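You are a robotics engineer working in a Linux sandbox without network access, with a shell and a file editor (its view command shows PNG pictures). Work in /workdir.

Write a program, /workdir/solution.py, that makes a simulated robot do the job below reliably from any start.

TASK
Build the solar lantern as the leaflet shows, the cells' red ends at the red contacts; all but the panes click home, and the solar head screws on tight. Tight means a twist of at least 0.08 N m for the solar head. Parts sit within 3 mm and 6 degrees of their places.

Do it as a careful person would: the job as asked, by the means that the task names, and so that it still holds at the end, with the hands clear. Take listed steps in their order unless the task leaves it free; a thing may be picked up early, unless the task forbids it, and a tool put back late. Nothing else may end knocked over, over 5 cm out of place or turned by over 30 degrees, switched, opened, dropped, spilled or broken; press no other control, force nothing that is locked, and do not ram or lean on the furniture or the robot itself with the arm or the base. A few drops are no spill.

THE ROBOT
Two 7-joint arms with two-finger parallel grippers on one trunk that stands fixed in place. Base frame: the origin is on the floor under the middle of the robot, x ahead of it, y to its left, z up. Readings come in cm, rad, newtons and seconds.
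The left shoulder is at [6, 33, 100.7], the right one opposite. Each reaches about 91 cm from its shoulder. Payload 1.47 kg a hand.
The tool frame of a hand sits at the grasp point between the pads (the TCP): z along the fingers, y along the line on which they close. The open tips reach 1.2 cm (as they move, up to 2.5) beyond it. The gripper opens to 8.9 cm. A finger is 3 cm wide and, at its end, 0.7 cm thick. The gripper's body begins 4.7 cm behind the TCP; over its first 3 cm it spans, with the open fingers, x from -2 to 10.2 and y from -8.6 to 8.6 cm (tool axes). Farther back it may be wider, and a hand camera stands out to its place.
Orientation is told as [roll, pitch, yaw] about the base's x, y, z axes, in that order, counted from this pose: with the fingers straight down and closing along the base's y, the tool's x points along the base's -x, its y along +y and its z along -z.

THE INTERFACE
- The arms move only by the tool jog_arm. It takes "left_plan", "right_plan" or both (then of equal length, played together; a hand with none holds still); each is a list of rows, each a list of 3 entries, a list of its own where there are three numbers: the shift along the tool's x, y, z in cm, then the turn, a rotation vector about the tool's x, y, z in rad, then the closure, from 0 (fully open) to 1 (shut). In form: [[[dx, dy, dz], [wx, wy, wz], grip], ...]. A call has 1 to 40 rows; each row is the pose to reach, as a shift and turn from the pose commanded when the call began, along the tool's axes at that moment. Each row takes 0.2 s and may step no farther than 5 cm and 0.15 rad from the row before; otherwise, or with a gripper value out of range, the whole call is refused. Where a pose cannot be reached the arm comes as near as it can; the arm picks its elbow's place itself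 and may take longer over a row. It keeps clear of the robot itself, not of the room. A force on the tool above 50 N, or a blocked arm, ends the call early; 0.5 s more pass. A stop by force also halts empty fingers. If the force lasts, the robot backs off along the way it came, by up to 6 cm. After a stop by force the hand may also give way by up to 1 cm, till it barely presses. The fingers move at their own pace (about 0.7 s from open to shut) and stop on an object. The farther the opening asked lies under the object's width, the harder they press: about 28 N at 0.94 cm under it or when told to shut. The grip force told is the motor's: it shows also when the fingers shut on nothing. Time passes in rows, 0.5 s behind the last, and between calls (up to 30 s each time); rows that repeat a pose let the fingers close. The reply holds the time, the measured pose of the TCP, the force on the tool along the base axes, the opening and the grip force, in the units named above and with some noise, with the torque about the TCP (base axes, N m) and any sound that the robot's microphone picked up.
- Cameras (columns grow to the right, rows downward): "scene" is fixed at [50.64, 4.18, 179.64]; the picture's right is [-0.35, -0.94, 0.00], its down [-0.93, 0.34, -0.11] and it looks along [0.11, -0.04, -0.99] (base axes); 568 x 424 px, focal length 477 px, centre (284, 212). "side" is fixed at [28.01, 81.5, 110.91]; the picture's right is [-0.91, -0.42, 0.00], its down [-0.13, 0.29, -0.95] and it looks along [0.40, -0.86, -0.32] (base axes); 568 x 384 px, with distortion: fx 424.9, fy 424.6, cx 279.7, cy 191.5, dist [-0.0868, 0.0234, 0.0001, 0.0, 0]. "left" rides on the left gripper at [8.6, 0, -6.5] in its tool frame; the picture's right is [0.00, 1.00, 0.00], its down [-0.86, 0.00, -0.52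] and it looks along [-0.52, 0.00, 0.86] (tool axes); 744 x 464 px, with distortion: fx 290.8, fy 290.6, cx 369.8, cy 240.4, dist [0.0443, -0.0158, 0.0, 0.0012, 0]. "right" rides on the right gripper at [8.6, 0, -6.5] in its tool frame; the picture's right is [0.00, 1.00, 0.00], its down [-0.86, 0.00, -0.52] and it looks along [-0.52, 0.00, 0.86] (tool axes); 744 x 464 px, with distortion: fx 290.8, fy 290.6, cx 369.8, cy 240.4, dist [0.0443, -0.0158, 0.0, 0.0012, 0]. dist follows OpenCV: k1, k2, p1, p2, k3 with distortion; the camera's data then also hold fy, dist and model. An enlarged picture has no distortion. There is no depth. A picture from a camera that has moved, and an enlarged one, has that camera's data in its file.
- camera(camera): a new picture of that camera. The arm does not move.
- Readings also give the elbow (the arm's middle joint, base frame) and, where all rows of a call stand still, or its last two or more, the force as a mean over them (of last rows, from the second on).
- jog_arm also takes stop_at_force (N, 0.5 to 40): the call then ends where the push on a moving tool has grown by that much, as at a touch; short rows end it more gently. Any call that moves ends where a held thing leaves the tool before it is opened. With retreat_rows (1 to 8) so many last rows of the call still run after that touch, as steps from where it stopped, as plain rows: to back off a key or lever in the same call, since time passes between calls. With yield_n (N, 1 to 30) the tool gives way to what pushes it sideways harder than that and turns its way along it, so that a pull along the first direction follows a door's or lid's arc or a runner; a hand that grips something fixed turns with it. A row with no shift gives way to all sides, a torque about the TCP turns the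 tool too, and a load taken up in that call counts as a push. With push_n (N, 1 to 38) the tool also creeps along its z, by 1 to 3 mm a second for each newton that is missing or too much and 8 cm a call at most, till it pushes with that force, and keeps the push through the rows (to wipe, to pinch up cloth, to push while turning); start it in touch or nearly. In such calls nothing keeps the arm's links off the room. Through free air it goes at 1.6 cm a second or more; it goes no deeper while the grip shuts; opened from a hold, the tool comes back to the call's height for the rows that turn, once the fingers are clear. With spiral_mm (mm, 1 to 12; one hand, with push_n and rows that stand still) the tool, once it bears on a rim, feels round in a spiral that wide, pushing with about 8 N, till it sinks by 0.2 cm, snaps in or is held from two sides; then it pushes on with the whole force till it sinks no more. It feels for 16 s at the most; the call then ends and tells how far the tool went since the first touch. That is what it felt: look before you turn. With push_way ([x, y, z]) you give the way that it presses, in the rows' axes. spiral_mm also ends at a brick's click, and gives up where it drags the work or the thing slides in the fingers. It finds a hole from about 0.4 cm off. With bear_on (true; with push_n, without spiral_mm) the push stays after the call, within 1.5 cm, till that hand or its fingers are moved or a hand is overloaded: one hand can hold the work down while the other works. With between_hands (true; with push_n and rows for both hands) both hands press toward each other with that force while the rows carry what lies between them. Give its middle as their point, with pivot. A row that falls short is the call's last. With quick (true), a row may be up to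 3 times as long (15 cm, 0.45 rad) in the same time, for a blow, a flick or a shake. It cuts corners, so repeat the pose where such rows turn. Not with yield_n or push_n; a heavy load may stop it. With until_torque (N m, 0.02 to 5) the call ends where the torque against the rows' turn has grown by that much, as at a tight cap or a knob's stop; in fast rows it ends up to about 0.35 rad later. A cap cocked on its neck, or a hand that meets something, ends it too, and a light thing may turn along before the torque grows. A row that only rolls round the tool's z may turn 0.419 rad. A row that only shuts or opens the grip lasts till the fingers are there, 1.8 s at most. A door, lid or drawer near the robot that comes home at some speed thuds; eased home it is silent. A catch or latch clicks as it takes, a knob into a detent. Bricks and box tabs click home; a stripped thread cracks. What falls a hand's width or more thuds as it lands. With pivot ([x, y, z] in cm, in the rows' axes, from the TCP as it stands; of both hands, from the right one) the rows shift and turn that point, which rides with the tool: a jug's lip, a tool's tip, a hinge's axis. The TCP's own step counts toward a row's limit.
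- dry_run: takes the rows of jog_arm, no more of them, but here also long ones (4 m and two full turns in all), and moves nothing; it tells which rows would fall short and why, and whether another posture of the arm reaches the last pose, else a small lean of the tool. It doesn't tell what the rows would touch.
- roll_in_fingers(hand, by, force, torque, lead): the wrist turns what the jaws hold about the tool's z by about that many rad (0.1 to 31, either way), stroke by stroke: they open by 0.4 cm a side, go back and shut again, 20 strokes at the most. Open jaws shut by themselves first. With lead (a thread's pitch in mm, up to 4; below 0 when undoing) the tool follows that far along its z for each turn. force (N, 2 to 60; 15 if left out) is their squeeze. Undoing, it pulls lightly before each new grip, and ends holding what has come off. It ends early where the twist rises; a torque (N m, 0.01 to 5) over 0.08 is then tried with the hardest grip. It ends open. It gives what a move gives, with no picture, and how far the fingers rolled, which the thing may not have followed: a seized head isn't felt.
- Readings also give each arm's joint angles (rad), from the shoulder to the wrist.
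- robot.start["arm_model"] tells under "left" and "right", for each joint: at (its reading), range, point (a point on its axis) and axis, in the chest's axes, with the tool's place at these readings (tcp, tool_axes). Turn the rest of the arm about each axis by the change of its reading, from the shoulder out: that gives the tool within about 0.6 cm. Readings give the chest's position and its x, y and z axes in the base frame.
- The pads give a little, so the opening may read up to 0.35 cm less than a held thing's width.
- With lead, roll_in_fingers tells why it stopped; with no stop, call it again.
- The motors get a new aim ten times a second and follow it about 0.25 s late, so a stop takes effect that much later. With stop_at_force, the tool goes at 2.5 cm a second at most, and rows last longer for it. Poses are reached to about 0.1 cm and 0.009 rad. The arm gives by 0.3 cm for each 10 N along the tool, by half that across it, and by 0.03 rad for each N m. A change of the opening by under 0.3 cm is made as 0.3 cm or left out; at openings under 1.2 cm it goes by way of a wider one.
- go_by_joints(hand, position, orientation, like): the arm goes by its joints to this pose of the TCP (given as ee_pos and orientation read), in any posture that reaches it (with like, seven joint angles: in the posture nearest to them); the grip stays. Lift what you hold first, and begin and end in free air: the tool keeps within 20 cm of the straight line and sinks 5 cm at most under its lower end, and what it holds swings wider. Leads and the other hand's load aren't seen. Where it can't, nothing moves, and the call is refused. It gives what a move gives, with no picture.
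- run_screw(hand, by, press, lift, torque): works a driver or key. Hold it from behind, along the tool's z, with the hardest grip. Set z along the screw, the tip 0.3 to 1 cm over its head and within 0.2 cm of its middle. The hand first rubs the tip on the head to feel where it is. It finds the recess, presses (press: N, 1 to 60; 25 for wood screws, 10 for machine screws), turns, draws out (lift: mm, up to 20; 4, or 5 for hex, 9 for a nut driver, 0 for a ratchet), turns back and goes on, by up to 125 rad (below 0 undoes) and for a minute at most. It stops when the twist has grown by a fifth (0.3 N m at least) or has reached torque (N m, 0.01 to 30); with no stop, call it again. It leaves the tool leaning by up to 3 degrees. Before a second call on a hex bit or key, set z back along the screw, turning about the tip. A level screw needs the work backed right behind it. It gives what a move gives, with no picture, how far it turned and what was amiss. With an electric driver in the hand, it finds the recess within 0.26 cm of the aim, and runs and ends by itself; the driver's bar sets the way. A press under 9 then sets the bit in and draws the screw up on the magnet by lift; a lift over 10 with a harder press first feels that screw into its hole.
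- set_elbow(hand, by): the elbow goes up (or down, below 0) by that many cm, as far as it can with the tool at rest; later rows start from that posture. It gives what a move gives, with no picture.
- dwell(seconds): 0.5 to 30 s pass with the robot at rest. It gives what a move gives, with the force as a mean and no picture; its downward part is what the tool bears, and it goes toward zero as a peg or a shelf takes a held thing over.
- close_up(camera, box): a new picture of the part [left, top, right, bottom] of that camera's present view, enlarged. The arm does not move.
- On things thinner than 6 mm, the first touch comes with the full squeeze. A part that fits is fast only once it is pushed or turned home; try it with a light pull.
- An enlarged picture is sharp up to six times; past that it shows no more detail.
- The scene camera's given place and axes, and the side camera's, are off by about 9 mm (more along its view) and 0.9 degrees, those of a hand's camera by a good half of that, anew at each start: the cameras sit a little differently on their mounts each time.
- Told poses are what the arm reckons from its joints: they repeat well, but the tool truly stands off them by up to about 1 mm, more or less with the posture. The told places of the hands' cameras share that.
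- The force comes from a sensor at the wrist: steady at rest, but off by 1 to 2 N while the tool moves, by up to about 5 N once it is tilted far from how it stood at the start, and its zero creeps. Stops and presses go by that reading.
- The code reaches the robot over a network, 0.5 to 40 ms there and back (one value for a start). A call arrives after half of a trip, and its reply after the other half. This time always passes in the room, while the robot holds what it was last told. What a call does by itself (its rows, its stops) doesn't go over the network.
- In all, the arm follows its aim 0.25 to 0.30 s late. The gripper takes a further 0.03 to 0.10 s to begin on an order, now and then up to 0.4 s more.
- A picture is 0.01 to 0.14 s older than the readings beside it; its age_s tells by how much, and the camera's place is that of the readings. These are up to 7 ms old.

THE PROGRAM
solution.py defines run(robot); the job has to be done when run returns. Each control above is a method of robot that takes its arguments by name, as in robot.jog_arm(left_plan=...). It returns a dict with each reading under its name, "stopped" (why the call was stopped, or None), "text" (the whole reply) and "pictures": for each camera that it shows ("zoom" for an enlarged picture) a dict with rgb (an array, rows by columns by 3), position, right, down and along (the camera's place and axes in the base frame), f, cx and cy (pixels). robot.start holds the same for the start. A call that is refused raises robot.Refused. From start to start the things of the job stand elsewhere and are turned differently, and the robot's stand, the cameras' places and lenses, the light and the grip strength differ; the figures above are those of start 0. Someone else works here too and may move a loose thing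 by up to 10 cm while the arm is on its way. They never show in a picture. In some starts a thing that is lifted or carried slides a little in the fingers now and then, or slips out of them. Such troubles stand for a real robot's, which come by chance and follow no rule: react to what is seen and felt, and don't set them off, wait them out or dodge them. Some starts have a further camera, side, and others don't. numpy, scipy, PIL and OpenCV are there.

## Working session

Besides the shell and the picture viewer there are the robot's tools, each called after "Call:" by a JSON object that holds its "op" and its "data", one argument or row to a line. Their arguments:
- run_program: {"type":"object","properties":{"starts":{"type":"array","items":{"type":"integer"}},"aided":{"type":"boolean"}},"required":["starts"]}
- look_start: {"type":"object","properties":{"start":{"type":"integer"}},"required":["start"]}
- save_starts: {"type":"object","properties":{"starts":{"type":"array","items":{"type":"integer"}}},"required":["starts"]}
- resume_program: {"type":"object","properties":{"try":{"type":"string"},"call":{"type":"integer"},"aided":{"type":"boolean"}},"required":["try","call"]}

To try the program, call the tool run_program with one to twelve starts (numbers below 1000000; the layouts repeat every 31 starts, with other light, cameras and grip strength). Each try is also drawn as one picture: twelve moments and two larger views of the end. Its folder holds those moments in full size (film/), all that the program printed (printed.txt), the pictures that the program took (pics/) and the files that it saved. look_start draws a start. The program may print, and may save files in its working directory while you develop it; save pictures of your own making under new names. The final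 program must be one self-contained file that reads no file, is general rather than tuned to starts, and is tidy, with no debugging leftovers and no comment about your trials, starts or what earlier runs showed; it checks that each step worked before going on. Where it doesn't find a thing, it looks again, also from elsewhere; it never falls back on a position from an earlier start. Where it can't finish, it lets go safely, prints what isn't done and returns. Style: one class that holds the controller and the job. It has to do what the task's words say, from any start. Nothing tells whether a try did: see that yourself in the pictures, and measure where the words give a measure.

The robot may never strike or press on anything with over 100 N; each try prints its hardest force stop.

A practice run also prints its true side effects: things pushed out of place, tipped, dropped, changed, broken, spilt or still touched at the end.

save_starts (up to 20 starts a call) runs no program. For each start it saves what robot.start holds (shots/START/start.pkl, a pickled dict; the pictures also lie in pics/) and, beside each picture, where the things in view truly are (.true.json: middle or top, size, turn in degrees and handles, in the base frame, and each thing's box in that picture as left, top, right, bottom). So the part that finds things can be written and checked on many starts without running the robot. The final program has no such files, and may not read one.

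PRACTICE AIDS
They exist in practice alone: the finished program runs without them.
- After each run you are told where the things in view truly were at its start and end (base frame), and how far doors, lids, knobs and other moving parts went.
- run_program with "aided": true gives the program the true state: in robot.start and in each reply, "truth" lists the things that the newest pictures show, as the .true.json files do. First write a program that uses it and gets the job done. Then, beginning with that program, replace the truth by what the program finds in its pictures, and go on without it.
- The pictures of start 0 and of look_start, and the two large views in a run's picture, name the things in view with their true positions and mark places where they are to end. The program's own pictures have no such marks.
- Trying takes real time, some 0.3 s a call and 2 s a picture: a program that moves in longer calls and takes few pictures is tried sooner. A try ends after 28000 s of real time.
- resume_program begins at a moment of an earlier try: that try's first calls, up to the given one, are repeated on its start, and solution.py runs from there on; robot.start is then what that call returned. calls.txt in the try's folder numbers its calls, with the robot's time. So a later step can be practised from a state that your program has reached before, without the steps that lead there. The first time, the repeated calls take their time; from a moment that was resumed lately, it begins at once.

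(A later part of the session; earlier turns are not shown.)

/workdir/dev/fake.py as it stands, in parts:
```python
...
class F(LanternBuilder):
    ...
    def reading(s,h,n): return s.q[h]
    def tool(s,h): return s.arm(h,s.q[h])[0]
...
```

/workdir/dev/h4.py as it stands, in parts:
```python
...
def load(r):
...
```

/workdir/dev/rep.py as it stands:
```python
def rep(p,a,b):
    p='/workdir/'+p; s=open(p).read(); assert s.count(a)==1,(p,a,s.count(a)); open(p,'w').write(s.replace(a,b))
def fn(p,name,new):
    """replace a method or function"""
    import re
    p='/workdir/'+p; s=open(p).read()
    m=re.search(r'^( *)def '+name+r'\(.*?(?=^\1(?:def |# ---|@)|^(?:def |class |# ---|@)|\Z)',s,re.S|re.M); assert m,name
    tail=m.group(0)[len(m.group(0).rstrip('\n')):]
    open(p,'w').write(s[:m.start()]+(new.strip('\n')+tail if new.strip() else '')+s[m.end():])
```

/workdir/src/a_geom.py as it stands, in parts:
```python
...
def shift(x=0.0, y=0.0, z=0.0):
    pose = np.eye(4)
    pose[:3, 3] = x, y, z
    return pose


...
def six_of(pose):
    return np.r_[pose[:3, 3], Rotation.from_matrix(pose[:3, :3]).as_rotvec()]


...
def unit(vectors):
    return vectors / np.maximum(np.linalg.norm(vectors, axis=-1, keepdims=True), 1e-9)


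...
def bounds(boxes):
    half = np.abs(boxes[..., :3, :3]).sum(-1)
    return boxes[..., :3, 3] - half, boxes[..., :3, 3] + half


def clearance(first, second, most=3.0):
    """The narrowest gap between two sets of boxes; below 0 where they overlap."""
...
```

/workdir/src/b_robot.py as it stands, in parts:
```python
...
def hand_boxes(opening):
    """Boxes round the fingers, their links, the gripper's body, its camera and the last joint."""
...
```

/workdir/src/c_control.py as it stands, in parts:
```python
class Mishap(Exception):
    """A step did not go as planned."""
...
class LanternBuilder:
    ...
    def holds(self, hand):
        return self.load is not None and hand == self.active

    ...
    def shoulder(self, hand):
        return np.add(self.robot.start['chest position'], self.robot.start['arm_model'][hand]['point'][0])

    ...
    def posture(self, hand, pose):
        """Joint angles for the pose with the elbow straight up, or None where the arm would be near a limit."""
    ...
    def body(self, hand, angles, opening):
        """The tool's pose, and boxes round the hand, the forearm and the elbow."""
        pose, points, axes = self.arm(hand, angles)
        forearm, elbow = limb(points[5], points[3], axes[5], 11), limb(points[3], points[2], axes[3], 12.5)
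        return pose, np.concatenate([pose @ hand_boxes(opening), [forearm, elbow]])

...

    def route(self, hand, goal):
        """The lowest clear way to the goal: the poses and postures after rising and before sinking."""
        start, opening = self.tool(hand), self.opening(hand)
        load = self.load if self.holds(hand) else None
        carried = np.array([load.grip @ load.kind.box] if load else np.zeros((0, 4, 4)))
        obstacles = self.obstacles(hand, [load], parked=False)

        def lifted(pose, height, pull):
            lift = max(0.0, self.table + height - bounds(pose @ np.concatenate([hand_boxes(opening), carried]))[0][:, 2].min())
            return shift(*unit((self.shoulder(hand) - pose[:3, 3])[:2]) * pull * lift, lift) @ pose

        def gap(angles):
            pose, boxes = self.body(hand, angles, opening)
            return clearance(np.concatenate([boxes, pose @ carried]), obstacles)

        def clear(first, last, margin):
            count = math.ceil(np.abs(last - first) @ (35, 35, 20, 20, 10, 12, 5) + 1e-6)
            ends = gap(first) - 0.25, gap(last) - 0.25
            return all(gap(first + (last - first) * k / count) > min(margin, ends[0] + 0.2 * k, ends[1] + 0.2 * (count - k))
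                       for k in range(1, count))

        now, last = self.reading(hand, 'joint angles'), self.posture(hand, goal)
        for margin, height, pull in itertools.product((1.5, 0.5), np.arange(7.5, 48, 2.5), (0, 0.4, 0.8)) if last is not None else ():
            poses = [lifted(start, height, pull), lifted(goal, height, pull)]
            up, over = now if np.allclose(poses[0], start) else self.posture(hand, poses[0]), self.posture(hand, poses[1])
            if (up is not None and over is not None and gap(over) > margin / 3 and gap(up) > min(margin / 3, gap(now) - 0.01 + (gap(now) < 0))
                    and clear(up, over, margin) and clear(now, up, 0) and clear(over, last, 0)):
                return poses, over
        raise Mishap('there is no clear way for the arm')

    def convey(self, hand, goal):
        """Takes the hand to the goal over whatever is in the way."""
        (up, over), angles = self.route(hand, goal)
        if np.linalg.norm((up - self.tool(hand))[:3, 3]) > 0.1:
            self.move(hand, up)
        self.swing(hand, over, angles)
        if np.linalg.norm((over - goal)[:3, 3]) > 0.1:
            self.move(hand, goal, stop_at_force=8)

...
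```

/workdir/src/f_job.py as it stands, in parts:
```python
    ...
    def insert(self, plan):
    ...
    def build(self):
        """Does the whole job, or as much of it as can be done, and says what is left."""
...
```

```bash
cd /workdir && cat src/d_see.py src/e_plan.py
```

```text
    # -------------------------------------------------------------- knowing where things are

    def add(self, kind, pose=UPRIGHT, home=None):
        self.things.append(Thing(kind, pose, home, home is not None))
        return self.things[-1]

    def lantern(self):
        return [thing for thing in self.things if thing.seat is not None]

    def carried_by(self, thing):
        """The thing and all that is built into it or stands in it."""
        if thing is self.base:
            return self.lantern()
        return [other for other in self.things if other is thing or other.stowed and other.home is thing]

    def update(self, thing, pose):
        change = pose @ inverse(thing.pose)
        for member in self.carried_by(thing):
            member.pose = change @ member.pose

    def others(self, without):
        return [thing for thing in self.things if thing not in without]

    def blockers(self, around, without=()):
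        """The solids of the things near a pose, which may hide it."""
        return [(thing.kind.model.solids, thing.pose) for thing in self.others(without) if np.linalg.norm((thing.pose - around)[:2, 3]) < 22]

    def model_of(self, members):
        """One wire model of several things, in the frame of the first."""
        return assembled([(member.kind.model, inverse(members[0].pose) @ member.pose) for member in members])

    def find(self, views, thing, region, floor=0.0):
        """Where in the region, that high over the table, the pictures may show a thing: scores and poses, the best first."""
        kind, members = thing.kind, self.carried_by(thing)
        model, obstacles = self.model_of(members), self.others(members + [thing.home] * (kind is CELL))
        bare = [masked(view, [(other.kind.model.corners, other.pose) for other in obstacles], 0) for view in views]
        found = []
        for rest in kind.rests:
            lie = shift(z=self.table + floor) @ resting(kind, rest)
            reach = np.maximum(np.ptp(carry(lie, kind.model.corners), axis=0)[:2] / 8, 1.0)
            for colours, pose in likely_poses(bare, kind, lie, region, self.room + [other.pose @ other.kind.box for other in obstacles]):
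                frame = pose @ inverse(lie) @ shift(z=self.table)
                pose, support = refit(views, model, pose, frame, [*reach, 0.01, 0.001, 0.001, 0.2], self.blockers(pose, members))
                self.note('    cand', kind.name, pose[:3, 3], support, colours)
                found.append((support + colours, pose))
        return sorted(found, key=lambda each: -each[0])

    def wide_view(self, hand):
        """A picture of all that the hand's camera sees, with the fingers out of the way if they are empty."""
        if self.closure[hand] > 0 and not self.holds(hand):
            self.fingers(hand, WIDEST)
        return self.look(hand)

    def peer(self, point, yaws):
        """A picture of the table round a point, by the nearer hand that is free; as a list, empty if none can be had."""
        for hand in sorted(HANDS, key=lambda hand: abs(point[1] - self.shoulder(hand)[1])):
            with contextlib.suppress(Mishap):
                if not self.holds(hand) and self.gaze(hand, np.r_[point[:2], self.table], 36, yaws):
                    return [self.wide_view(hand)]
        return []

    def locate(self, views, thing, region, floor=0.0):
        """Puts a thing where the pictures show it, after a closer look if they leave a doubt; tells whether it was found."""
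        found = self.find(views, thing, region, floor) if views else []
        sure = found[:1] if found and found[0][0] > 0.3 + max([0.8] + [score for score, _ in found[1:]]) else []
        for score, pose in found[:3]:
            if not sure and score > 0.6:
                point = (pose @ thing.kind.box)[:2, 3]
                close = self.peer(point, (PI, 2.2, -2.2))
                sure = [each for each in self.find(close, thing, (point - 5, point + 5), floor) if each[0] > 1.0] if close else []
        if sure:
            pose, turns = sure[0][1], thing.kind.turns if sure[0][1][2, 2] > 0.9 else 0
            alike = [pose @ turn(z=2 * PI * k / turns) for k in range(turns)] or [pose]
            self.update(thing, min(alike, key=lambda each: np.abs(each - thing.pose)[:3, :3].sum()))
        return bool(sure)

    def overview(self, offset):
        """Pictures of the table, two by each hand."""
        views = []
        for hand, side in zip(HANDS, (1, -1)):
            for x, tilt in ((48, 0.3), (66, 0.6)):
                with contextlib.suppress(Mishap):
                    self.travel(hand, shift(x - abs(offset) / 2, side * (21 - offset), self.table + 33) @ turn(y=-tilt) @ turn(z=PI) @ DOWN)
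                    views.append(self.wide_view(hand))
        return views

    def search(self, views, kind, floor=0.0):
        """Finds a new thing, with what stands in it, in the pictures of the table, taking more of them from elsewhere if need be."""
        thing = self.add(kind)
        for slot in kind.slots:
            self.add(kind.holds, slot, thing)
        for offset in (None, 12, -6):
            if offset is not None:
                views += self.overview(offset)
            if any(self.locate(some, thing, WORKSPACE, floor) for some in ([[view] for view in views[:-5:-1]] if kind is BASE else [views[-4:]])):
                return thing
        raise Mishap(f'the {kind.name} is not to be seen')

    def survey(self):
        """Finds the base, calibrates the cameras on it, then finds the room's edges and all other things."""
        self.things = []
        views = self.overview(0)
        self.room = room_boxes(views, self.table)
        self.base = self.search(views, BASE)
        self.base.seat = np.eye(4)
        self.calibrate()
        for view in views:
            view.pose = view.told @ self.mount_error[view.hand]
        self.room = room_boxes(views, self.table)
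        self.front = straight_edge(views, shift(22, 5, self.table), 38, 70)
        for kind in (ROOF, RACK, HOLDER):
            self.search(views, kind)
        cells = [self.search(views, CELL, 0.5) for _ in range(2)]
        middle = np.mean([cell.pose[:3, 3] for cell in cells], axis=0)
        rest = self.add(REST, shift(*middle[:2], self.table) @ turn(z=heading(cells[0].pose, 2)))
        for cell in cells:
            cell.home = rest
        for kind in (COVER, HEAD, CANDLE):
            self.search(views, kind)
        self.unknown = []

    def calibrate(self):
        """Looks at the base from several sides, and works out how the cameras sit and how high the table is."""
        sights = []
        for hand in HANDS[::-1]:
            for yaw in (-0.7, -2.0, 2.0, 0.7):
                if self.gaze(hand, self.base.pose[:3, 3] + (0, 0, 2), 38, [yaw]):
                    view = self.look(hand, [self.base.pose[:3, 3] + (0, 0, 2)], 10)
                    pose, support = refit([view], BASE.model, self.base.pose, self.base.pose, [1.8, 1.8, 1.2, 0.03, 0.03, 0.08])
                    if not sights:
                        pose = toward_contacts(view, pose)
                        self.base.pose = self.base.pose @ turn(z=heading(inverse(self.base.pose) @ pose))
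                        pose, support = refit([view], BASE.model, pose, pose, [0.5, 0.5, 0.5, 0.03, 0.03, 0.03])
                    if support > 0.5:
                        sights.append((hand, view.told, inverse(view.pose) @ pose))
        if min(sum(sight[0] == hand for sight in sights) for hand in HANDS) < 2:
            raise Mishap('the base is not seen well enough to calibrate the cameras')
        guess = shift(*self.base.pose[:2, 3], self.table) @ turn(z=heading(self.base.pose))

        def misfit(values):
            errors, base = dict(zip(HANDS, values[:12].reshape(2, 6))), guess @ step(values[12:])
            return np.concatenate([six_of(inverse(base) @ told @ step(errors[hand]) @ seen) / (0.04, 0.04, 0.05, 0.005, 0.005, 0.003)
                                   for hand, told, seen in sights] +
                                  [error / (0.5, 0.5, 0.5, 0.01, 0.01, 0.01) for error in errors.values()] +
                                  [values[14:17] / (0.15, 0.002, 0.002)])

        values = optimize.least_squares(misfit, optimize.least_squares(misfit, np.zeros(18)).x, loss='soft_l1').x
        self.mount_error = dict(zip(HANDS, map(step, values[:12].reshape(2, 6))))
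        self.base.pose = guess @ step(values[12:] * (1, 1, 1, 0, 0, 1))
        self.table = self.base.pose[2, 3]

    def fit(self, view, thing, spread, least=0.45):
        """The pose of a thing, with what is built into it, near where it should be; None if it is not there."""
        members = self.lantern() if thing is self.base else [thing]
        centre = (thing.pose @ thing.kind.box)[:3, 3]
        frame = thing.pose if abs(thing.pose[2, 2]) > 0.9 else shift(*centre) @ turn(z=heading(thing.pose, 2))
        pose, support = refit([view], self.model_of(members), thing.pose, frame, spread, self.blockers(thing.pose, members))
        return pose if support > least else None

    def confirm(self, view, thing, spread):
        """Updates a thing's pose from a picture; it counts as lost if it is not there."""
        pose = self.fit(view, thing, spread)
        if pose is None:
            self.lost = thing
            raise Mishap(f'the {thing.kind.name} is not where it was')
        self.update(thing, pose)

    def look_at_load(self, *others):
        hand, load = self.active, self.load
        self.update(load, self.tool(hand) @ load.grip)
        return self.look(hand, self.outline(load, *others), 1.2)

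    def pinches(self, width):
        """Tells whether the opening fits a part of that width."""
        return -min(0.45, width / 2) < self.opening(self.active) - width < 0.25

    def check_grip(self):
        """A part that is no longer between the pads is lost, somewhere under the hand."""
        load = self.load
        if not self.pinches(load.width):
            self.update(load, self.tool(self.active) @ load.grip)
            self.update(load, shift(z=self.table - self.outline(load)[:, 2].min()) @ load.pose)
            self.load, self.lost = None, load
            raise Mishap(f'the {load.kind.name} has left the hand')

    def confirm_load(self, views):
        """Fits the part in the hand, which may have slid between the pads or left them.

        Across the pads a pane shows too little of itself; there it lies where the hand's other parts were seen to lie.
        """
        self.check_grip()
        load, tool = self.load, self.tool(self.active)
        frame, blockers = tool @ shift(z=tip_depth(load.width) - 0.7), self.blockers(tool, self.carried_by(load))
        across = np.array([1, 0.001, 1, 0.001, 1, 0.001] if load.kind is PANE else [1] * 6)
        pose, support = refit(views, load.kind.model, tool @ load.grip, frame, across * [0.1, 0.08, 0.06, 0.01, 0.005, 0.02], blockers)
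        if load.kind is not PANE or len(views) > 1:
            slid, borne_out = refit(views, load.kind.model, tool @ load.grip, frame, across * [1.2, 0.08, 1.2, 0.015, 0.2, 0.03], blockers)
            pose = slid if borne_out > support + 0.06 else pose
        self.update(load, pose)
        load.grip = inverse(tool) @ pose
        if load.kind in (CELL, COVER, POST):
            self.pad_offsets[self.active].append(load.grip[1, 3])

    def lodged(self, view, thing):
        """Looks for a thing in the free slots of its fixture, on the seat that it was bound for and where it was last
        known to be; tells whether it is in one of these places."""
        slots = [thing.home.pose @ slot for slot in thing.home.kind.slots] if thing.home else []
        filled = [other.pose[:3, 3] for other in self.others([thing])]
        places = [(pose, [0.15, 0.15, 0.1, 0.04, 0.04, 0.03], True) for pose in slots if np.linalg.norm(filled - pose[:3, 3], axis=1).min() > 1]
        if thing.aim is not None:
            places.append((shift(z=thing.kind.snap) @ self.base.pose @ thing.aim, [0.6, 0.6, 0.6, 0.15, 0.15, 0.15], False))
        if not slots:
            places.append((thing.pose, [2, 2, 0.1, 0.005, 0.005, 0.3], False))
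        last = thing.pose
        for pose, spread, stowed in places:
            self.update(thing, pose)
            seen = self.fit(view, thing, spread, 0.6)
            if seen is not None:
                self.update(thing, seen)
                thing.stowed = stowed
                return True
        self.update(thing, last)
        return False

    def seek(self, thing, attempt):
        """Finds a thing that is not where it should be: near there first, from several sides, then all over the table."""
        point, floor = thing.pose[:2, 3], 0.25 * (thing.kind is CELL)
        thing.stowed = False
        for yaws in np.roll([(PI, 2.2, -2.2), (1.2, 2.0, 0.6), (-1.2, -2.0, -0.6)], -attempt, axis=0):
            views = self.peer(point, yaws)
            if views and thing.kind in (POST, PANE) and self.fit(views[0], thing.home, NUDGED) is None:
                self.locate(views, thing.home, (point - 25, point + 25))
            if views and (self.lodged(views[0], thing) or self.locate(views, thing, (point - 20, point + 20), floor)):
                return
        if not any(self.locate(self.overview(offset), thing, WORKSPACE, floor) for offset in (0, 12)):
            raise Mishap(f'the {thing.kind.name} is not to be seen')

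    def review(self):
        """Looks over the table, and finds again whatever has left its place."""
        views = self.overview(0)
        for thing in self.others([self.load, *self.lantern()[1:]]):
            members = self.carried_by(thing)
            support = fine_fit(views, self.model_of(members), thing.pose, thing.pose, [0.1] * 3 + [0.01] * 3, self.blockers(thing.pose, members))[1]
            self.note('  review', thing.kind.name, support)
            if support < 0.4 and not thing.stowed and thing.kind is not REST:
                self.locate(views, thing, WORKSPACE, 0.25 * (thing.kind is CELL))

    # -------------------------------------------------------------- planning

    def strain(self, hand, pose, rise, opening, obstacles):
        """How awkward it is to come straight down to a pose from that high; infinite where it is out of reach or blocked."""
        cost = 6 * math.acos(min(1.0, -pose[2, 2])) ** 2 + 0.01 * abs(pose[1, 3] - self.shoulder(hand)[1])
        for height in (0, rise):
            angles = self.posture(hand, shift(z=height) @ pose)
            if angles is None:
                return math.inf
            boxes = self.body(hand, angles, opening)[1]
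            gap = clearance(boxes, obstacles)
            if gap < 0.12 or bounds(boxes)[0][:, 2].min() < self.table - 0.2:
                return math.inf
            cost += 0.6 * max(0, 1.2 - gap) + 2 * max(0, 0.9 - angles[3]) + 0.03 * angles[6] ** 2 + 2 * max(0, abs(angles[6]) - 2.6)
        return cost

    def plan(self, thing, pose, targets, seated):
        """The easiest hand and grip that take a thing from a pose to one of the targets: its seats, or places on the table."""
        kind, members, best = thing.kind, self.carried_by(thing), None
        lead, tilt = (kind.lead, kind.tilt) if seated else (HOVER, 0.85)
        passed = [other for other in self.lantern() if other.kind.name in PASSED.get(kind.name, ())]
        in_lantern = thing is not self.base and np.linalg.norm((pose - self.base.pose)[:2, 3]) < 7
        lift, under = (max(kind.lead, HOVER), passed) if in_lantern else (HOVER, [thing.home] * (kind is CELL))
        around_pick = {hand: self.obstacles(hand, members + under) for hand in HANDS}
        around_target = {hand: self.obstacles(hand, members + passed * seated) for hand in HANDS}
        known = {}
        held = thing is self.load and pose is thing.pose
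        choices = [(inverse(thing.grip), thing.width)] if held else sorted(grips(kind, pose, self.table), key=lambda each: (pose @ each[0])[2, 2])
        for (grip, width), hand in itertools.product(choices, [self.active] if held else HANDS):
            if best and 6 * math.acos(min(1.0, -(pose @ grip)[2, 2])) ** 2 > best.cost:
                break
            options = [target for target in targets if -(target @ grip)[2, 2] > math.cos(tilt + 0.06)]
            picks = [(self.strain(hand, pose @ grip, lift, width + slack, around_pick[hand]) + 0.6 / slack, slack)
                     for slack in (1.4, 0.7) if options and not held]
            first, slack = min(picks, default=(0, 0))
            for target in options if first < (best.cost if best else math.inf) else ():
                key = hand, ((target @ grip).round(1) + 0.0).tobytes()
                if key not in known:
                    known[key] = self.strain(hand, target @ grip, lead, width + RELEASE, around_target[hand])
                cost = first + known[key] + 0.1 * (hand != self.active)
                if cost < (best.cost if best else math.inf):
                    best = SimpleNamespace(cost=cost, thing=thing, hand=hand, grip=grip, width=width, slack=slack, lift=lift, target=target)
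        return best

    def seats(self, kind, seat):
        """The poses, all alike to look at, in which a part fills its seat."""
        count = 1 if kind is CELL else kind.turns or 16
        return [self.base.pose @ seat @ turn(z=2 * PI * k / count) for k in range(count)]

    def table_spots(self):
        """A grid of spots on the table, how far each is from the front edge, and how far from each shoulder."""
        spots = np.mgrid[30:80:1.0, -32:46:1.0].reshape(2, -1).T
        inland = (spots - self.front[:2, 3]) @ self.front[:2, 0]
        return spots, inland, {hand: np.linalg.norm(spots - self.shoulder(hand)[:2], axis=1) for hand in HANDS}

    def building_site(self):
        """Poses for the base that both arms reach from above, and the small parts that lie in the way there."""
        small = [thing for thing in self.things if thing.kind in (COVER, CANDLE, HEAD) and thing.seat is None]
        fixed = np.array(self.room + self.boxes([*small, *self.lantern()]))
        tall = [box for box in fixed if bounds(box)[1][2] > self.table + 8]
        spots, inland, reach = self.table_spots()
        away = np.linalg.norm(spots - self.base.pose[:2, 3], axis=1)
        awkward = np.maximum(reach['right'] - 60, 0) + np.maximum(reach['left'] - 65, 0)
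        if awkward[away.argmin()] < 2:
            return [], []
        cost = (awkward + 0.03 * away + 0.25 * np.maximum(14 - inland, 0) + 0.25 * np.maximum(14 - distance_from(tall, spots), 0) +
                sum(1.5 * (distance_from([thing.pose @ thing.kind.box], spots) < 8.5) for thing in small))
        yaw = heading(self.base.pose)
        for k in np.argsort(np.where(inland > 8.5, cost, np.inf))[:600]:
            poses = [shift(*spots[k], self.table) @ turn(z=yaw - wrap(yaw, PI / 2) + n * PI / 2) for n in range(4)]
            outline = poses[0][None] @ BASE.box
            if clearance(outline, fixed) > 1.2:
                return poses, [thing for thing in small if clearance(outline, thing.pose[None] @ thing.kind.box) < 1.2]
        return [], []

    def free_places(self, thing, keep_clear=()):
        """Lists of poses in which a thing may be laid aside, one list for each spot, the roomiest and handiest first."""
        lie = resting(thing.kind, thing.kind.rests[0])
        radius = np.linalg.norm(carry(lie, thing.kind.model.corners)[:, :2], axis=1).max()
        boxes = [*self.room, *self.boxes([thing]), *keep_clear]
        spots, inland, reach = self.table_spots()
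        gap = distance_from(boxes, spots) - radius
        tall = distance_from([box for box in boxes if bounds(box)[1][2] > self.table + 8], spots)
        cost = (0.03 * np.linalg.norm(spots - thing.pose[:2, 3], axis=1) + 0.5 * np.maximum(3 - gap, 0) + 0.2 * np.maximum(13 - tall, 0) +
                0.2 * np.maximum(radius + 4 - inland, 0) + 0.3 * np.maximum(np.minimum(*reach.values()) - 62, 0))
        cost[(gap < 0.8) | (inland < radius + 1.5)] = np.inf
        for _ in range(25):
            k = cost.argmin()
            if cost[k] == np.inf:
                return
            cost[np.linalg.norm(spots - spots[k], axis=1) < 4] = np.inf
            yield [shift(*spots[k], self.table) @ turn(z=n * PI / 4) @ lie for n in range(8)]

    def detour(self, thing, seats=None, keep_clear=()):
        """A plan that lays a thing aside; with seats, so that it can go into one of them from there."""
        for poses in self.free_places(thing, keep_clear):
            if seats is not None:
                onward = [(plan.cost, n) for n, pose in enumerate(poses) if (plan := self.plan(thing, pose, seats, True))]
                poses = [poses[n] for cost, n in onward if cost < min(onward)[0] + 1]
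            elif thing.kind is CANDLE:
                poses = [pose for pose in poses if pose[0, 2] < -0.5]
            plan = self.plan(thing, thing.pose, poses, False)
            if plan:
                return plan
        raise Mishap(f'the {thing.kind.name} lies so that it cannot be taken to its place')
```

```bash
cd /workdir && cat src/f_job.py dev/xlib.py dev/full.py mk.sh ev.sh lg.sh dev/fk.sh; cat dev/fake.py
```

```text
    # -------------------------------------------------------------- handling

    def outline(self, *things):
        return np.vstack([carry(thing.pose @ thing.kind.box, CUBE) for thing in things])

    def pick(self, plan):
        hand, thing = plan.hand, plan.thing
        if thing is self.load:
            return
        expected = thing.pose
        self.fingers(hand, plan.width + plan.slack)
        self.travel(hand, shift(z=HOVER) @ thing.pose @ plan.grip)
        subject = thing.home if thing.stowed and thing.kind is PANE else thing
        lean = 0.05 if subject.kind is POST else 0.002
        self.confirm(self.look(hand, self.outline(subject), 1.5), subject, [0.8, 0.8, 0.3 if thing.kind is CELL else 0.04, lean, lean, 0.15])
        if np.linalg.norm((thing.pose - expected)[:3, 3]) > 1.2:
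            raise Mishap(f'the {thing.kind.name} has been moved')
        goal = thing.pose @ plan.grip
        self.move(hand, shift(z=HOVER - 0.8) @ goal)
        if thing.kind is CELL and thing.pose[2, 3] > self.table + 0.95:
            self.glide(hand, shift(z=0.5) @ goal, 0.5, stop_at_force=5)
            self.glide(hand, shift(z=-0.4) @ goal, 0.12, stop_at_force=2.5)
        else:
            self.glide(hand, goal, 0.5, stop_at_force=5)
        if self.tool(hand)[2, 3] > goal[2, 3] + 0.3:
            raise Mishap(f'the fingers met something over the {thing.kind.name}')
        self.fingers(hand, 0)
        if not self.pinches(plan.width):
            self.fingers(hand, max(plan.width + plan.slack, self.opening(hand) + RELEASE))
            self.lost = thing
            raise Mishap(f'the {thing.kind.name} is not between the pads')
        missed = six_of(inverse(self.tool(hand)) @ goal) * (1, 0, 1, 0, 1, 0)
        missed[1] = np.median(self.pad_offsets[hand][-5:])
        self.load, thing.grip, thing.width, thing.stowed = thing, step(missed) @ inverse(plan.grip), plan.width, False
        self.rise(hand, plan.lift)

    def let_go(self, hand):
        thing = self.load
        self.update(thing, self.tool(hand) @ thing.grip)
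        self.fingers(hand, thing.width + RELEASE)
        self.load = None
        tips = bounds(self.tool(hand) @ hand_boxes(thing.width))[0][:, 2].min()
        self.rise(hand, max(HOVER, self.outline(thing)[:, 2].max() + 1 - tips))

    def set_down(self, plan):
        hand, thing = plan.hand, plan.thing
        self.travel(hand, shift(z=HOVER) @ plan.target @ inverse(thing.grip))
        self.confirm_load([self.look_at_load()])
        goal = plan.target @ inverse(thing.grip)
        self.move(hand, shift(z=1.5) @ goal, 0.5, stop_at_force=5)
        self.glide(hand, shift(z=-0.4) @ goal, 0.2, stop_at_force=3)
        self.let_go(hand)
        self.update(thing, plan.target)
        self.confirm(self.look(hand, self.outline(thing), 1.5), thing, [0.8, 0.8, 0.1, 0.005, 0.005, 0.15])

    def align(self, hand, seat):
        """Brings the part right over its seat, by pictures that show both; gives the tool's pose with the part seated."""
        thing = self.load
        for _ in range(4):
            views = [self.look_at_load(self.base)]
            self.confirm(views[0], self.base, NUDGED)
            self.confirm_load(views + (self.side_views(thing) if thing.kind is PANE else []))
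            target = self.base.pose @ seat
            if not thing.kind.turns:
                target = target @ turn(z=heading(inverse(target) @ thing.pose))
            goal = target @ inverse(thing.grip)
            error = six_of(inverse(shift(z=thing.kind.lead) @ target) @ thing.pose)
            self.note(f'align {thing.kind.name}', error)
            if np.linalg.norm((target - thing.pose)[:2, 3]) < 0.08 and np.linalg.norm(error[3:]) < 0.02:
                break
            self.move(hand, shift(z=thing.kind.lead) @ goal)
        return goal

    def press(self, hand, force, **options):
        down = self.tool(hand)[2, :3] * -1
        return self.jog(hand, [np.zeros(6)] * 6, push_n=force, push_way=down.tolist(), **options)

    def lower(self, hand, goal, feel):
        """Lowers the part till it bears, feeling round for the way in if asked; tells whether it has entered its seat."""
        kind = self.load.kind

        def height():
            return self.tool(hand)[2, 3] - goal[2, 3]

        self.glide(hand, shift(z=-0.2 - height()) @ self.tool(hand), 0.3, stop_at_force=4)
        self.note(f'touch {kind.name}', (self.tool(hand) - goal)[:3, 3])
        self.check_grip()
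        if kind is PANE and 0.25 < height() < kind.lead - 2.5:
            self.glide(hand, shift(z=-0.2 - height()) @ self.tool(hand), 0.3, stop_at_force=10, yield_n=2)
            self.note(f'push {kind.name}', (self.tool(hand) - goal)[:3, 3])
        elif kind is not PANE and feel and height() > kind.snap + 0.25:
            self.press(hand, 8, spiral_mm=3)
            self.note(f'spiral {kind.name}', (self.tool(hand) - goal)[:3, 3])
        return height() < kind.snap + 0.25

    def click_home(self, hand):
        """Pushes the part home, ever harder till it has been heard to click; tells whether it did."""
        for force in (20, 30, 36):
            self.press(hand, force)
            self.note('press', force, self.tool(hand)[:3, 3], self.heard)
            if 'snap' in self.heard:
                return True
        return False

    def roll(self, hand, angle, **options):
        text = self.call('roll_in_fingers', hand=hand, by=angle, lead=math.copysign(4, angle), force=30, **options)['text']
        self.closure[hand] = 1 - self.opening(hand) / WIDEST
        return text

    def screw_tight(self, hand, goal):
        """Turns the head on till the twist is well over what counts as tight; takes it off again if it binds too early."""
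        tight = any('rose to the torque' in self.roll(hand, 14, torque=0.15) for _ in range(2))
        if tight and self.tool(hand)[2, 3] < goal[2, 3] + 0.25:
            return True
        self.roll(hand, -14)
        self.fingers(hand, 0)
        return False

    def insert(self, plan):
        hand, thing, kind = plan.hand, plan.thing, plan.thing.kind
        thing.aim = inverse(self.base.pose) @ plan.target
        self.travel(hand, shift(z=kind.lead) @ plan.target @ inverse(thing.grip))
        for attempt, aside in enumerate((0, 0, 0.15, -0.15)):
            goal = self.align(hand, thing.aim @ shift(y=aside * (kind is PANE)))
            self.heard = ''
            if self.lower(hand, goal, kind is CELL or attempt > 0):
                if kind is PANE or (self.screw_tight(hand, goal) if kind is HEAD else self.click_home(hand)):
                    break
            self.rise(hand, goal[2, 3] + kind.lead - self.tool(hand)[2, 3])
        else:
            raise Mishap(f'the {kind.name} does not go in')
        self.let_go(hand)
        self.check_seated(hand, thing)
        thing.seat = thing.aim

    def check_seated(self, hand, thing):
        """Looks how the lantern stands now, and whether a part that gave no click is all the way in."""
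        thing.pose = self.base.pose @ thing.aim
        view = self.look(hand, self.outline(thing, self.base), 0.8)
        lantern = self.fit(view, self.base, NUDGED)
        if lantern is not None:
            self.update(self.base, lantern)
        thing.pose = self.base.pose @ thing.aim
        if 'snap' not in self.heard:
            view = next(iter(self.side_views(thing)), view) if thing.kind is PANE else view
            play = 0.8 if thing.kind is HEAD else 0.002
            seen = self.fit(view, thing, [play, play, 1.0, 0.001, 0.001, 0.001])
            self.note(f'placed {thing.kind.name}', seen is not None and six_of(inverse(thing.pose) @ seen))
            if seen is None or (seen - thing.pose)[2, 3] > 0.3:
                self.lost = thing
                raise Mishap(f'the {thing.kind.name} is not in its seat')

    # -------------------------------------------------------------- the job

    def carry_out(self, plan):
        self.pick(plan)
        self.set_down(plan)

    def prepare_site(self):
        if self.load and self.load is not self.base:
            self.carry_out(self.detour(self.load))
        poses, in_the_way = self.building_site()
        for thing in in_the_way:
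            self.carry_out(self.detour(thing, keep_clear=[poses[0] @ BASE.box]))
        if poses:
            plan = self.plan(self.base, self.base.pose, poses, False)
            if plan is None:
                raise Mishap('the base is out of reach')
            self.carry_out(plan)

    def fit_part(self, kind, seat):
        loose = [self.load] if self.load else [thing for thing in self.things if thing.kind is kind and thing.seat is None]
        loose.sort(key=lambda thing: -thing.pose[1, 3])
        seats = self.seats(kind, seat)
        plan = next((plan for thing in loose if (plan := self.plan(thing, thing.pose, seats, True))), None)
        if plan is None:
            self.carry_out(self.detour(loose[0], seats))
            plan = self.plan(loose[0], loose[0].pose, seats, True)
        if plan is None:
            raise Mishap(f'the {kind.name} cannot be taken to its place')
        self.pick(plan)
        self.insert(plan)

    def recover(self, attempt):
        """After a mishap: lifts the hand clear, sees whether it still holds its part, and finds what has gone astray."""
        if self.active and self.tool(self.active)[2, 3] < self.table + 25:
            self.rise(self.active, 3)
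        if self.load:
            with contextlib.suppress(Mishap):
                self.confirm_load([self.look_at_load()])
        if self.lost:
            self.seek(self.lost, attempt - 1)
            self.lost = None
        elif attempt > 1 and not self.unknown:
            self.review()

    def persist(self, action, *arguments):
        """Does a step of the job, recovering from mishaps and beginning it anew a few times."""
        for attempt in range(ATTEMPTS):
            try:
                if attempt:
                    self.recover(attempt)
                return action(*arguments)
            except Mishap as mishap:
                self.note('MISHAP', self.reply['clock'], mishap)
                if attempt == ATTEMPTS - 1:
                    raise

    def note(self, *a): pass

    def withdraw(self):
        """Lays down what the hand still holds, and takes both hands clear."""
        if self.load:
            with contextlib.suppress(Mishap):
                self.carry_out(self.detour(self.load))
        if self.load:
            self.glide(self.active, shift(z=self.table - self.tool(self.active)[2, 3]) @ self.tool(self.active), 1.0, stop_at_force=4)
            self.let_go(self.active)
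        for hand in HANDS:
            try:
                self.park(hand)
            except Mishap:
                self.glide(hand, shift(z=8) @ self.tool(hand))

    def build(self):
        """Does the whole job, or as much of it as can be done, and says what is left."""
        left = [kind for kind, seats in STEPS for _ in seats]
        try:
            self.persist(self.survey)
            self.persist(self.prepare_site)
            for kind, seats in STEPS:
                for seat in sorted(seats, key=lambda seat: -(self.base.pose @ seat)[0, 3]):
                    self.persist(self.fit_part, kind, seat)
                    left.remove(kind)
            print('The lantern is built.')
        except Mishap as mishap:
            print(f'Stopped: {mishap}. Not built in: {", ".join(kind.name for kind in left)}.')
        with contextlib.suppress(Mishap):
            self.withdraw()

import pickle, time, traceback, io
np.set_printoptions(precision=2, suppress=True, linewidth=220)
LOG = io.StringIO()
def log(*a): print(*[round(float(x), 2) if isinstance(x, (float, np.floating)) else x for x in a], file=LOG)
_refit = refit
def refit(views, model, pose, frame, spread, blockers=()):
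    p, q = _refit(views, model, pose, frame, spread, blockers)
    if X.who:
        log('      fit', X.who, [v.n for v in views], six_of(inverse(frame) @ p @ inverse(pose) @ frame), q)
        for v in views: FITS.append((v.n, X.who, p, q))
    return p, q
FITS = []
STATES = {}
import copy
KINDS = {k.name: k for k in (BASE, CELL, COVER, CANDLE, POST, PANE, ROOF, HEAD, REST, HOLDER, RACK)}
class X(LanternBuilder):
    who = None
    def __init__(s, robot):
        super().__init__(robot); s.truth = robot.start.get('truth'); s.views = []; s.n = 0
    def call(s, control, **a):
        s.n += 1
        r = super().call(control, **a)
        if r.get('truth'): s.truth = r['truth']
        if control != 'close_up':
            h = a.get('hand') or ('left' if 'left_plan' in a else 'right')
            extra = [l.replace('the force on the tool changed by as much as was asked; the commanded pose now lies on the row\'s line, as far along as the tool got','touch')[:300] for l in r['text'].splitlines() if not l.startswith(('clock', 'left_', 'right_', 'chest', 'left joints', 'right joints'))]
            log('   ', s.n, f"{r['clock']:.0f}s", control[:4], h[0], np.array(r[h + '_ee_pos']), 'F', np.array(r[h + '_ft_force']).round(1), 'w', r[h + '_grip_width'], 'j3', r[h + '_joint angles'][2], {k: v for k, v in a.items() if 'plan' not in k and k not in ('position', 'like', 'orientation', 'hand', 'push_way')} or '', extra or '')
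        else: s.rgb = r['pictures']['zoom']['rgb']
        return r
    def look(s, hand, pts=None, margin=1.):
        v = super().look(hand, pts, margin); v.n = len(s.views)
        s.views.append(dict(tag=f'c{s.n}', hand=hand, told=v.told, pose=v.pose, focal=v.focal, centre=v.centre, jpg=cv2.imencode('.jpg', s.rgb, [1, 96])[1], opening=s.opening(hand), truth=s.truth, things=s.world()['things']))
        return v
    def note(s, *a): log(' ', *a)
    def world(s): return dict(room=s.room, front=s.front, things=[(t.kind.name, t.pose, next((k for k, o in enumerate(s.things) if o is t.home and t.stowed), None)) for t in s.things])
    def fit(s, view, thing, *a, **k): X.who = thing.kind.name; return super().fit(view, thing, *a, **k)
    def find(s, *a, **k): X.who = None; return super().find(*a, **k)
    def seek(s, t, a): log('  seek', t.kind.name, t.pose[:3, 3]); super().seek(t, a); log('  seek found', six_of(t.pose))
    def confirm_load(s, *a, **k): X.who = s.load.kind.name; return super().confirm_load(*a, **k)
    def survey(s):
        super().survey(); pickle.dump(s.world(), open('world.pkl', 'wb'))
        log('SURVEY', s.table, *[six_of(e) * [1, 1, 1, 100, 100, 100] for e in s.mount_error.values()], [(t.kind.name, t.pose[:2, 3]) for t in s.things if not t.stowed])
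    def pick(s, plan):
        log('PICK', plan.thing.kind.name, plan.hand, 'call', s.n, plan.thing.pose[:3, 3], '->', plan.target[:3, 3], 'cost', plan.cost); return super().pick(plan)
    def persist(s, action, *a):
        STATES[s.n] = s.state(); log('STEP', s.n, action.__name__, a[0].name if a else ''); return super().persist(action, *a)
    def state(s):
        ix = lambda t: None if t is None else s.things.index(t)
        return copy.deepcopy(dict(things=[(t.kind.name, t.pose, ix(t.home), t.stowed, t.seat, t.aim) for t in s.things], **{k: getattr(s, k) for k in ('closure', 'mount_error', 'reading_error', 'pad_offsets', 'table', 'front', 'room', 'unknown', 'active')}))
    def restore(s, run, n):
        S = dict(pickle.load(open(f'/workdir/runs/{run}/states.pkl', 'rb'))[n]); T = S.pop('things'); vars(s).update(S)
        s.things = [Thing(KINDS[k], p, None, st, se, aim=a) for k, p, h, st, se, a in T]
        for t, r in zip(s.things, T): t.home = None if r[2] is None else s.things[r[2]]
        s.base = s.things[0]
    def dump(s):
        pickle.dump(STATES, open('states.pkl', 'wb'))
        pickle.dump(s.views, open('views.pkl', 'wb')); pickle.dump(FITS, open('fits.pkl', 'wb')); open('log.txt', 'w').write(LOG.getvalue())
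def run(robot):
    s = X(robot)
    try: job(s)
    except Exception as e: log(traceback.format_exc()); print('EXC', repr(e)[:150])
    finally: s.dump()
def job(s): s.build()
#!/bin/bash
cd /workdir; cat src/[a-y]_*.py dev/xlib.py "$@" > solution.py; python3 -m py_compile solution.py
#!/bin/bash
# ev.sh RUN: events of all starts of a batch
for d in /workdir/runs/$(printf %03d $1)_start*; do echo "== ${d##*start}"; awk '/^PICK/{p=$2" "$3} /MISHAP|seek /{print "  ["p"]" substr($0,1,100)} /spiral [a-z]* \[/{s=s" "$2} /^  touch/{t++} END{print "  touches",t,"spirals",s}' $d/log.txt | uniq | head -${N:-12}; done
#!/bin/bash
# lg.sh RUN START [pattern]
d=$(ls -d /workdir/runs/$(printf %03d $1)_start$2)
grep -v "^    " $d/log.txt | cut -c1-${W:-200}
#!/bin/bash
cd /workdir; A=(); B=(); i=0; for n in "$@"; do if (( i++ % 2 )); then B+=($n); else A+=($n); fi; done
python3 dev/fake.py "${A[@]}" > /tmp/a.txt 2>&1 & python3 dev/fake.py "${B[@]}" > /tmp/b.txt 2>&1; wait; sort -n /tmp/a.txt /tmp/b.txt
"""kinematic planner test on the true layouts"""
import sys, glob, pickle, time, traceback
sys.path.insert(0,'/workdir/dev')
exec(compile(''.join(open(f).read() for f in sorted(glob.glob('/workdir/src/[a-y]_*.py'))),'all','exec'))
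np.set_printoptions(precision=2,suppress=True,linewidth=200)
K={k.name:k for k in (BASE,CELL,COVER,CANDLE,POST,PANE,ROOF,HEAD,REST,HOLDER,RACK)}
class R:
    class Refused(Exception): pass
class F(LanternBuilder):
    def __init__(s,start):
        r=R(); r.start=start; super().__init__(r); s.q={h:np.array(start[h+'_joint angles']) for h in HANDS}; s.w=dict.fromkeys(HANDS,WIDEST); s.log=[]
    def reading(s,h,n): return s.q[h]
    def tool(s,h): return s.arm(h,s.q[h])[0]
    def opening(s,h): return round(s.w[h],2)
    def fingers(s,h,w): s.w[h]=min(w,WIDEST)
    def glide(s,h,g,*a,**k):
        q=s.posture(h,g)
        if q is None: raise Mishap('glide unreachable')
        s.q[h]=q
    def swing(s,h,p,q): s.q[h]=q
    def persist(s,a,*r): return a(*r)
    def withdraw(s):
        for h in HANDS: s.park(h)
    def pick(s,p):
        s.fingers(p.hand,p.width+p.slack); s.travel(p.hand,shift(z=HOVER)@p.thing.pose@p.grip); s.w[p.hand]=p.width
        s.load,p.thing.grip,p.thing.stowed,p.thing.width=p.thing,inverse(p.grip),False,p.width
        t=lambda T: math.acos(min(1,-(T@p.grip)[2,2]))
        s.log.append(f"{p.thing.kind.name[-4:]}{p.hand[0].upper()}"+(f"{t(p.thing.pose):.1f}/{t(p.target):.1f}" if t(p.thing.pose)+t(p.target)>.05 else '')+(f"[{p.cost:.1f}]" if p.cost>2.5 else ''))
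    def set_down(s,p):
        s.travel(p.hand,shift(z=HOVER)@p.target@p.grip); s.update(p.thing,p.target); s.load=None; s.log[-1]+=f">({p.target[0,3]:.0f},{p.target[1,3]:.0f})"
    def look(s,*a): raise StopIteration
    def insert(s,p):
        s.travel(p.hand,shift(z=p.thing.kind.lead)@p.target@p.grip); s.update(p.thing,shift(z=p.thing.kind.lead)@p.target)
        if p.thing.kind is PANE:
            try: s.side_views(p.thing); s.log.append('noside')
            except StopIteration: pass
        s.glide(p.hand,p.target@p.grip); s.let_go(p.hand); p.thing.pose=p.target; p.thing.seat=inverse(s.base.pose)@p.target
    def world(s,D):
        s.room=D['room']; s.front=D['front']; s.unknown=[]
        for n,p,f in D['things']: s.add(K[n],p)
        for t,(n,p,f) in zip(s.things,D['things']):
            t.home=None if f is None else s.things[f]; t.stowed=f is not None and n!='cell'
            if n=='cell': t.home=[o for o in s.things if o.kind is REST][0]
        s.base=s.things[0]; s.base.seat=np.eye(4)
    def survey(s):
        s.world(s.data)
        for h in HANDS: s.q[h]=s.posture(h,PARK[h])
if __name__=='__main__':
    st=pickle.load(open('/workdir/shots/0/start.pkl','rb'))
    import io
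    for n in sys.argv[1:]:
        f=F(st); f.data=pickle.load(open(f'/workdir/dev/worlds/{n}.pkl','rb')); t0=time.time()
        with contextlib.redirect_stdout(io.StringIO()) as o: f.build()
        print(n,f"({f.data['things'][0][1][0,3]:.0f},{f.data['things'][0][1][1,3]:.0f})",*[l for l in f.log if len(l)>5],o.getvalue().strip().replace('The lantern is built.','')[:70],f'{time.time()-t0:.0f}s',flush=True)
```

```bash
cd /workdir && cat > /tmp/t22.py <<'E'
import sys; sys.argv=['x']
exec(open('/workdir/dev/fake.py').read().split("if __name__")[0])
st=pickle.load(open('/workdir/shots/0/start.pkl','rb'))
class G(F):
    def route(s,hand,goal):
        try: return super().route(hand,goal)
        except Mishap:
            start,opening=s.tool(hand),s.opening(hand); load=s.load if s.holds(hand) else None
            print('FAIL',hand,six_of(start),start[:3,:3],goal, s.reading(hand,'x'), s.posture(hand,goal))
            carried=np.array([load.grip@load.kind.box] if load else np.zeros((0,4,4)))
            obstacles=s.obstacles(hand,[load],parked=False)
            def lifted(pose,height,pull):
                lift=max(0.0,s.table+height-bounds(pose@np.concatenate([hand_boxes(opening),carried]))[0][:,2].min())
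                return shift(*unit((s.shoulder(hand)-pose[:3,3])[:2])*pull*lift,lift)@pose
            def gap(a):
                pose,boxes=s.body(hand,a,opening); B=np.concatenate([boxes,pose@carried])
                g=[[clearance(B[i:i+1],obstacles[j:j+1]) for j in range(len(obstacles))] for i in range(len(B))]
                g=np.array(g); return round(g.min(),2),np.unravel_index(g.argmin(),g.shape)
            print('now',gap(s.q[hand]),'last',gap(s.posture(hand,goal)))
            for h in (7.5,10,15,20,25):
              for pull in (0,.8):
                up,over=s.posture(hand,lifted(start,h,pull)),s.posture(hand,lifted(goal,h,pull))
                print(h,pull,up is not None and gap(up),over is not None and gap(over), up is not None and over is not None and min(gap(up+(over-up)*k/15) for k in range(16)))
            raise
f=G(st); f.data=pickle.load(open('/workdir/dev/worlds/22.pkl','rb')); f.build(); print(f.log)
E
python3 /tmp/t22.py; ./mk.sh dev/full.py
```

```text
FAIL right [ 38.57 -25.19  90.46  -3.13   0.1    0.16] [[ 0.99 -0.07 -0.1 ]
 [-0.07 -1.    0.01]
 [-0.1  -0.   -1.  ]] [[ 0.    1.   -0.   60.6 ]
 [ 1.   -0.   -0.1   5.73]
 [-0.1   0.   -1.   90.24]
 [ 0.    0.    0.    1.  ]] [ 0.22 -0.3   0.    2.52  0.03  1.02  0.27] [ 0.64  0.86  0.    0.95 -0.08  1.39 -0.91]
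now (np.float64(0.81), (np.int64(16), np.int64(0))) last (np.float64(0.04), (np.int64(17), np.int64(33)))
7.5 0 (np.float64(0.54), (np.int64(16), np.int64(0))) (np.float64(2.32), (np.int64(17), np.int64(33))) (np.float64(-0.16), (np.int64(17), np.int64(29)))
7.5 0.8 (np.float64(0.0), (np.int64(16), np.int64(0))) (np.float64(1.1), (np.int64(17), np.int64(35))) (np.float64(-0.86), (np.int64(17), np.int64(35)))
10 0 (np.float64(0.37), (np.int64(16), np.int64(0))) (np.float64(3.0), (np.int64(0), np.int64(0))) (np.float64(-0.27), (np.int64(17), np.int64(29)))
10 0.8 (np.float64(-0.57), (np.int64(16), np.int64(0))) (np.float64(-0.6), (np.int64(17), np.int64(35))) (np.float64(-0.6), (np.int64(17), np.int64(35)))
15 0 (np.float64(0.19), (np.int64(16), np.int64(0))) False False
15 0.8 (np.float64(-1.08), (np.int64(16), np.int64(0))) (np.float64(3.0), (np.int64(0), np.int64(0))) (np.float64(-1.69), (np.int64(16), np.int64(0)))
20 0 (np.float64(0.17), (np.int64(16), np.int64(0))) False False
20 0.8 (np.float64(-0.93), (np.int64(16), np.int64(0))) (np.float64(3.0), (np.int64(0), np.int64(0))) (np.float64(-2.57), (np.int64(16), np.int64(0)))
25 0 (np.float64(0.3), (np.int64(16), np.int64(0))) False False
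25 0.8 (np.float64(-0.73), (np.int64(16), np.int64(0))) (np.float64(3.0), (np.int64(0), np.int64(0))) (np.float64(-3.17), (np.int64(16), np.int64(0)))
Stopped: there is no clear way for the arm. Not built in: post, post, post, pane, pane, pane, pane, roof, solar head.
['baseL>(56,1)', 'cellL', 'cellL', 'overL', 'ndleL0.8/0.8[9.9]', 'postR0.2/0.2', 'postR0.1/0.1']
```

```bash
cd /workdir && cat > /tmp/e.py <<'E'
import sys; sys.path.insert(0,'dev')
from rep import *
fn('src/c_control.py','route','''    def route(self, hand, goal):
        """The lowest clear way to the goal: the poses after rising and before sinking, and the posture for the second."""
        opening, load = self.opening(hand), self.load if self.holds(hand) else None
        carried = np.array([load.grip @ load.kind.box] if load else np.zeros((0, 4, 4)))
        obstacles = self.obstacles(hand, [load], parked=False)
        ends = [(self.tool(hand), self.reading(hand, 'joint angles')), (goal, self.posture(hand, goal))]

        def gap(angles):
            pose, boxes = self.body(hand, angles, opening)
            return clearance(np.concatenate([boxes, pose @ carried]), obstacles)

        def clear(first, last, margin):
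            count = math.ceil(np.abs(last - first) @ (35, 35, 20, 20, 10, 12, 5) + 1e-6)
            near = gap(first) - 0.25, gap(last) - 0.25
            return all(gap(first + (last - first) * k / count) > min(margin, near[0] + 0.2 * k, near[1] + 0.2 * (count - k))
                       for k in range(1, count))

        @functools.cache
        def station(end, margin, height, pull):
            """The pose and posture over an end, drawn toward the shoulder by pull for each cm of lift; None if they are blocked."""
            pose, below = ends[end]
            lift = max(0.0, self.table + height - bounds(pose @ np.concatenate([hand_boxes(opening), carried]))[0][:, 2].min())
            pose = shift(*unit((self.shoulder(hand) - pose[:3, 3])[:2]) * pull * lift, lift) @ pose
            angles = self.posture(hand, pose) if lift else below
            least = margin / 3 if end else min(margin / 3, gap(below) - 0.01 + (gap(below) < 0))
            return (pose, angles) if angles is not None and gap(angles) > least and clear(below, angles, 0) else None

        pulls = sorted(itertools.product((0, 0.4, 0.8, -0.4), repeat=2), key=lambda pair: np.abs(pair).sum())
        for margin, height, pair in itertools.product((1.5, 0.5), np.arange(7.5, 48, 2.5), pulls) if ends[1][1] is not None else ():
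            up, over = (station(end, margin, height, pull) for end, pull in enumerate(pair))
            if up and over and clear(up[1], over[1], margin):
                return up[0], *over
        raise Mishap('there is no clear way for the arm')
''')
rep('src/c_control.py','(up, over), angles = self.route','up, over, angles = self.route')
rep('src/e_plan.py','-32:46:1.0','-32:41:1.0')
E
python3 /tmp/e.py; time dev/fk.sh $(ls dev/worlds | sed 's/.pkl//')
```

```text
0 (79,-5) overL>(59,14) baseR0.3/0.3>(59,-1) ndleR0.2/0.2[2.7]>(58,10) ndleL0.8/0.8[9.1]  30s
1 (68,3) overL>(71,39) baseL>(56,0) ndleR>(65,-17) ndleR0.8/0.8[9.1]  34s
2 (69,-10) overL>(60,33) baseR>(59,-7) ndleR0.8/0.8[8.8] paneR0.1/0.1 roofL0.1/0.1  33s
3 (72,-3) ndleL>(59,26) baseR>(56,-8) ndleR0.8/0.8[9.2]  32s
4 (66,5) overR>(49,-15) baseL>(56,0) ndleL0.8/0.8[9.0] postR0.2/0.2  33s
5 (73,-7) overL>(60,36) baseR>(59,-4) ndleL0.2/0.2>(61,31) ndleL0.9/0.8[9.3]  34s
6 (65,-8) baseR>(58,-6) ndleL0.8/0.8[9.0]  29s
7 (68,-7) overL>(49,31) baseR>(58,-6) ndleL0.8/0.8[9.5]  24s
8 (58,-2) ndleR0.2/0.2>(57,8) ndleL0.8/0.8[9.2]  35s
9 (68,8) overL>(54,35) ndleL>(65,26) baseL>(54,0) ndleL0.8/0.8[8.8] postR0.1/0.1  32s
10 (62,-6) baseR>(58,-6) ndleL>(44,9) ndleR0.8/0.8[9.2]  36s
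11 (55,1) ndleR0.8/0.8[9.1]  29s
12 (52,-9) ndleR0.8/0.8[9.0] postR0.3/0.3 postR0.2/0.2  43s
15 (68,2) overL>(67,38) baseL>(57,-1) ndleL0.8/0.8[10.1] postR0.1/0.1 paneR0.1/0.1  28s
17 (69,3) overL>(66,19) baseL>(57,-2) ndleL0.2/0.2>(69,17) ndleL0.8/0.8[8.9]  34s
20 (71,8) overL>(54,28) baseL>(58,-3) ndleR0.3/0.3>(66,18) ndleR0.8/0.8[9.0]  35s
22 (58,2) baseL>(56,1) ndleL0.8/0.8[9.9] postR0.2/0.2 postR0.1/0.1  35s
23 (69,0) overL>(66,17) baseL>(58,-4) ndleR0.3/0.3>(65,20) ndleR0.8/0.8[9.0] roofL0.5/0.5[3.5]  33s
24 (65,3) ndleL>(69,13) baseL>(58,-3) ndleR0.9/0.8[10.5]  33s
25 (66,-3) baseR>(59,-5) ndleL0.9/0.8[10.1] roofL0.2/0.2  23s
26 (64,-4) overR>(49,-16) baseR>(59,-2) ndleR>(46,-18) ndleL0.8/0.8[9.3] postR0.1/0.1  35s
27 (63,2) baseL>(57,-2) ndleL0.8/0.8[10.6] postR0.1/0.1  29s
28 (69,-7) overL>(50,28) baseR>(58,-6) ndleR0.8/0.8[9.0] postR0.1/0.1  32s
29 (79,4) overL>(62,24) baseL0.3/0.3>(63,0) ndleR0.4/0.4[3.4]>(59,27) ndleL0.9/0.8[9.4] postR0.2/0.2 paneR0.2/0.2 paneR0.1/0.1  34s
30 (68,-1) overL>(51,22) baseL>(58,-3) ndleR0.3/0.3>(42,-5) ndleL0.8/0.8[9.6]  43s
real	7m11.863s
user	12m21.560s
sys	0m0.509s
```

```bash
cd /workdir && ./mk.sh dev/full.py
```

```text
(no output)
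```

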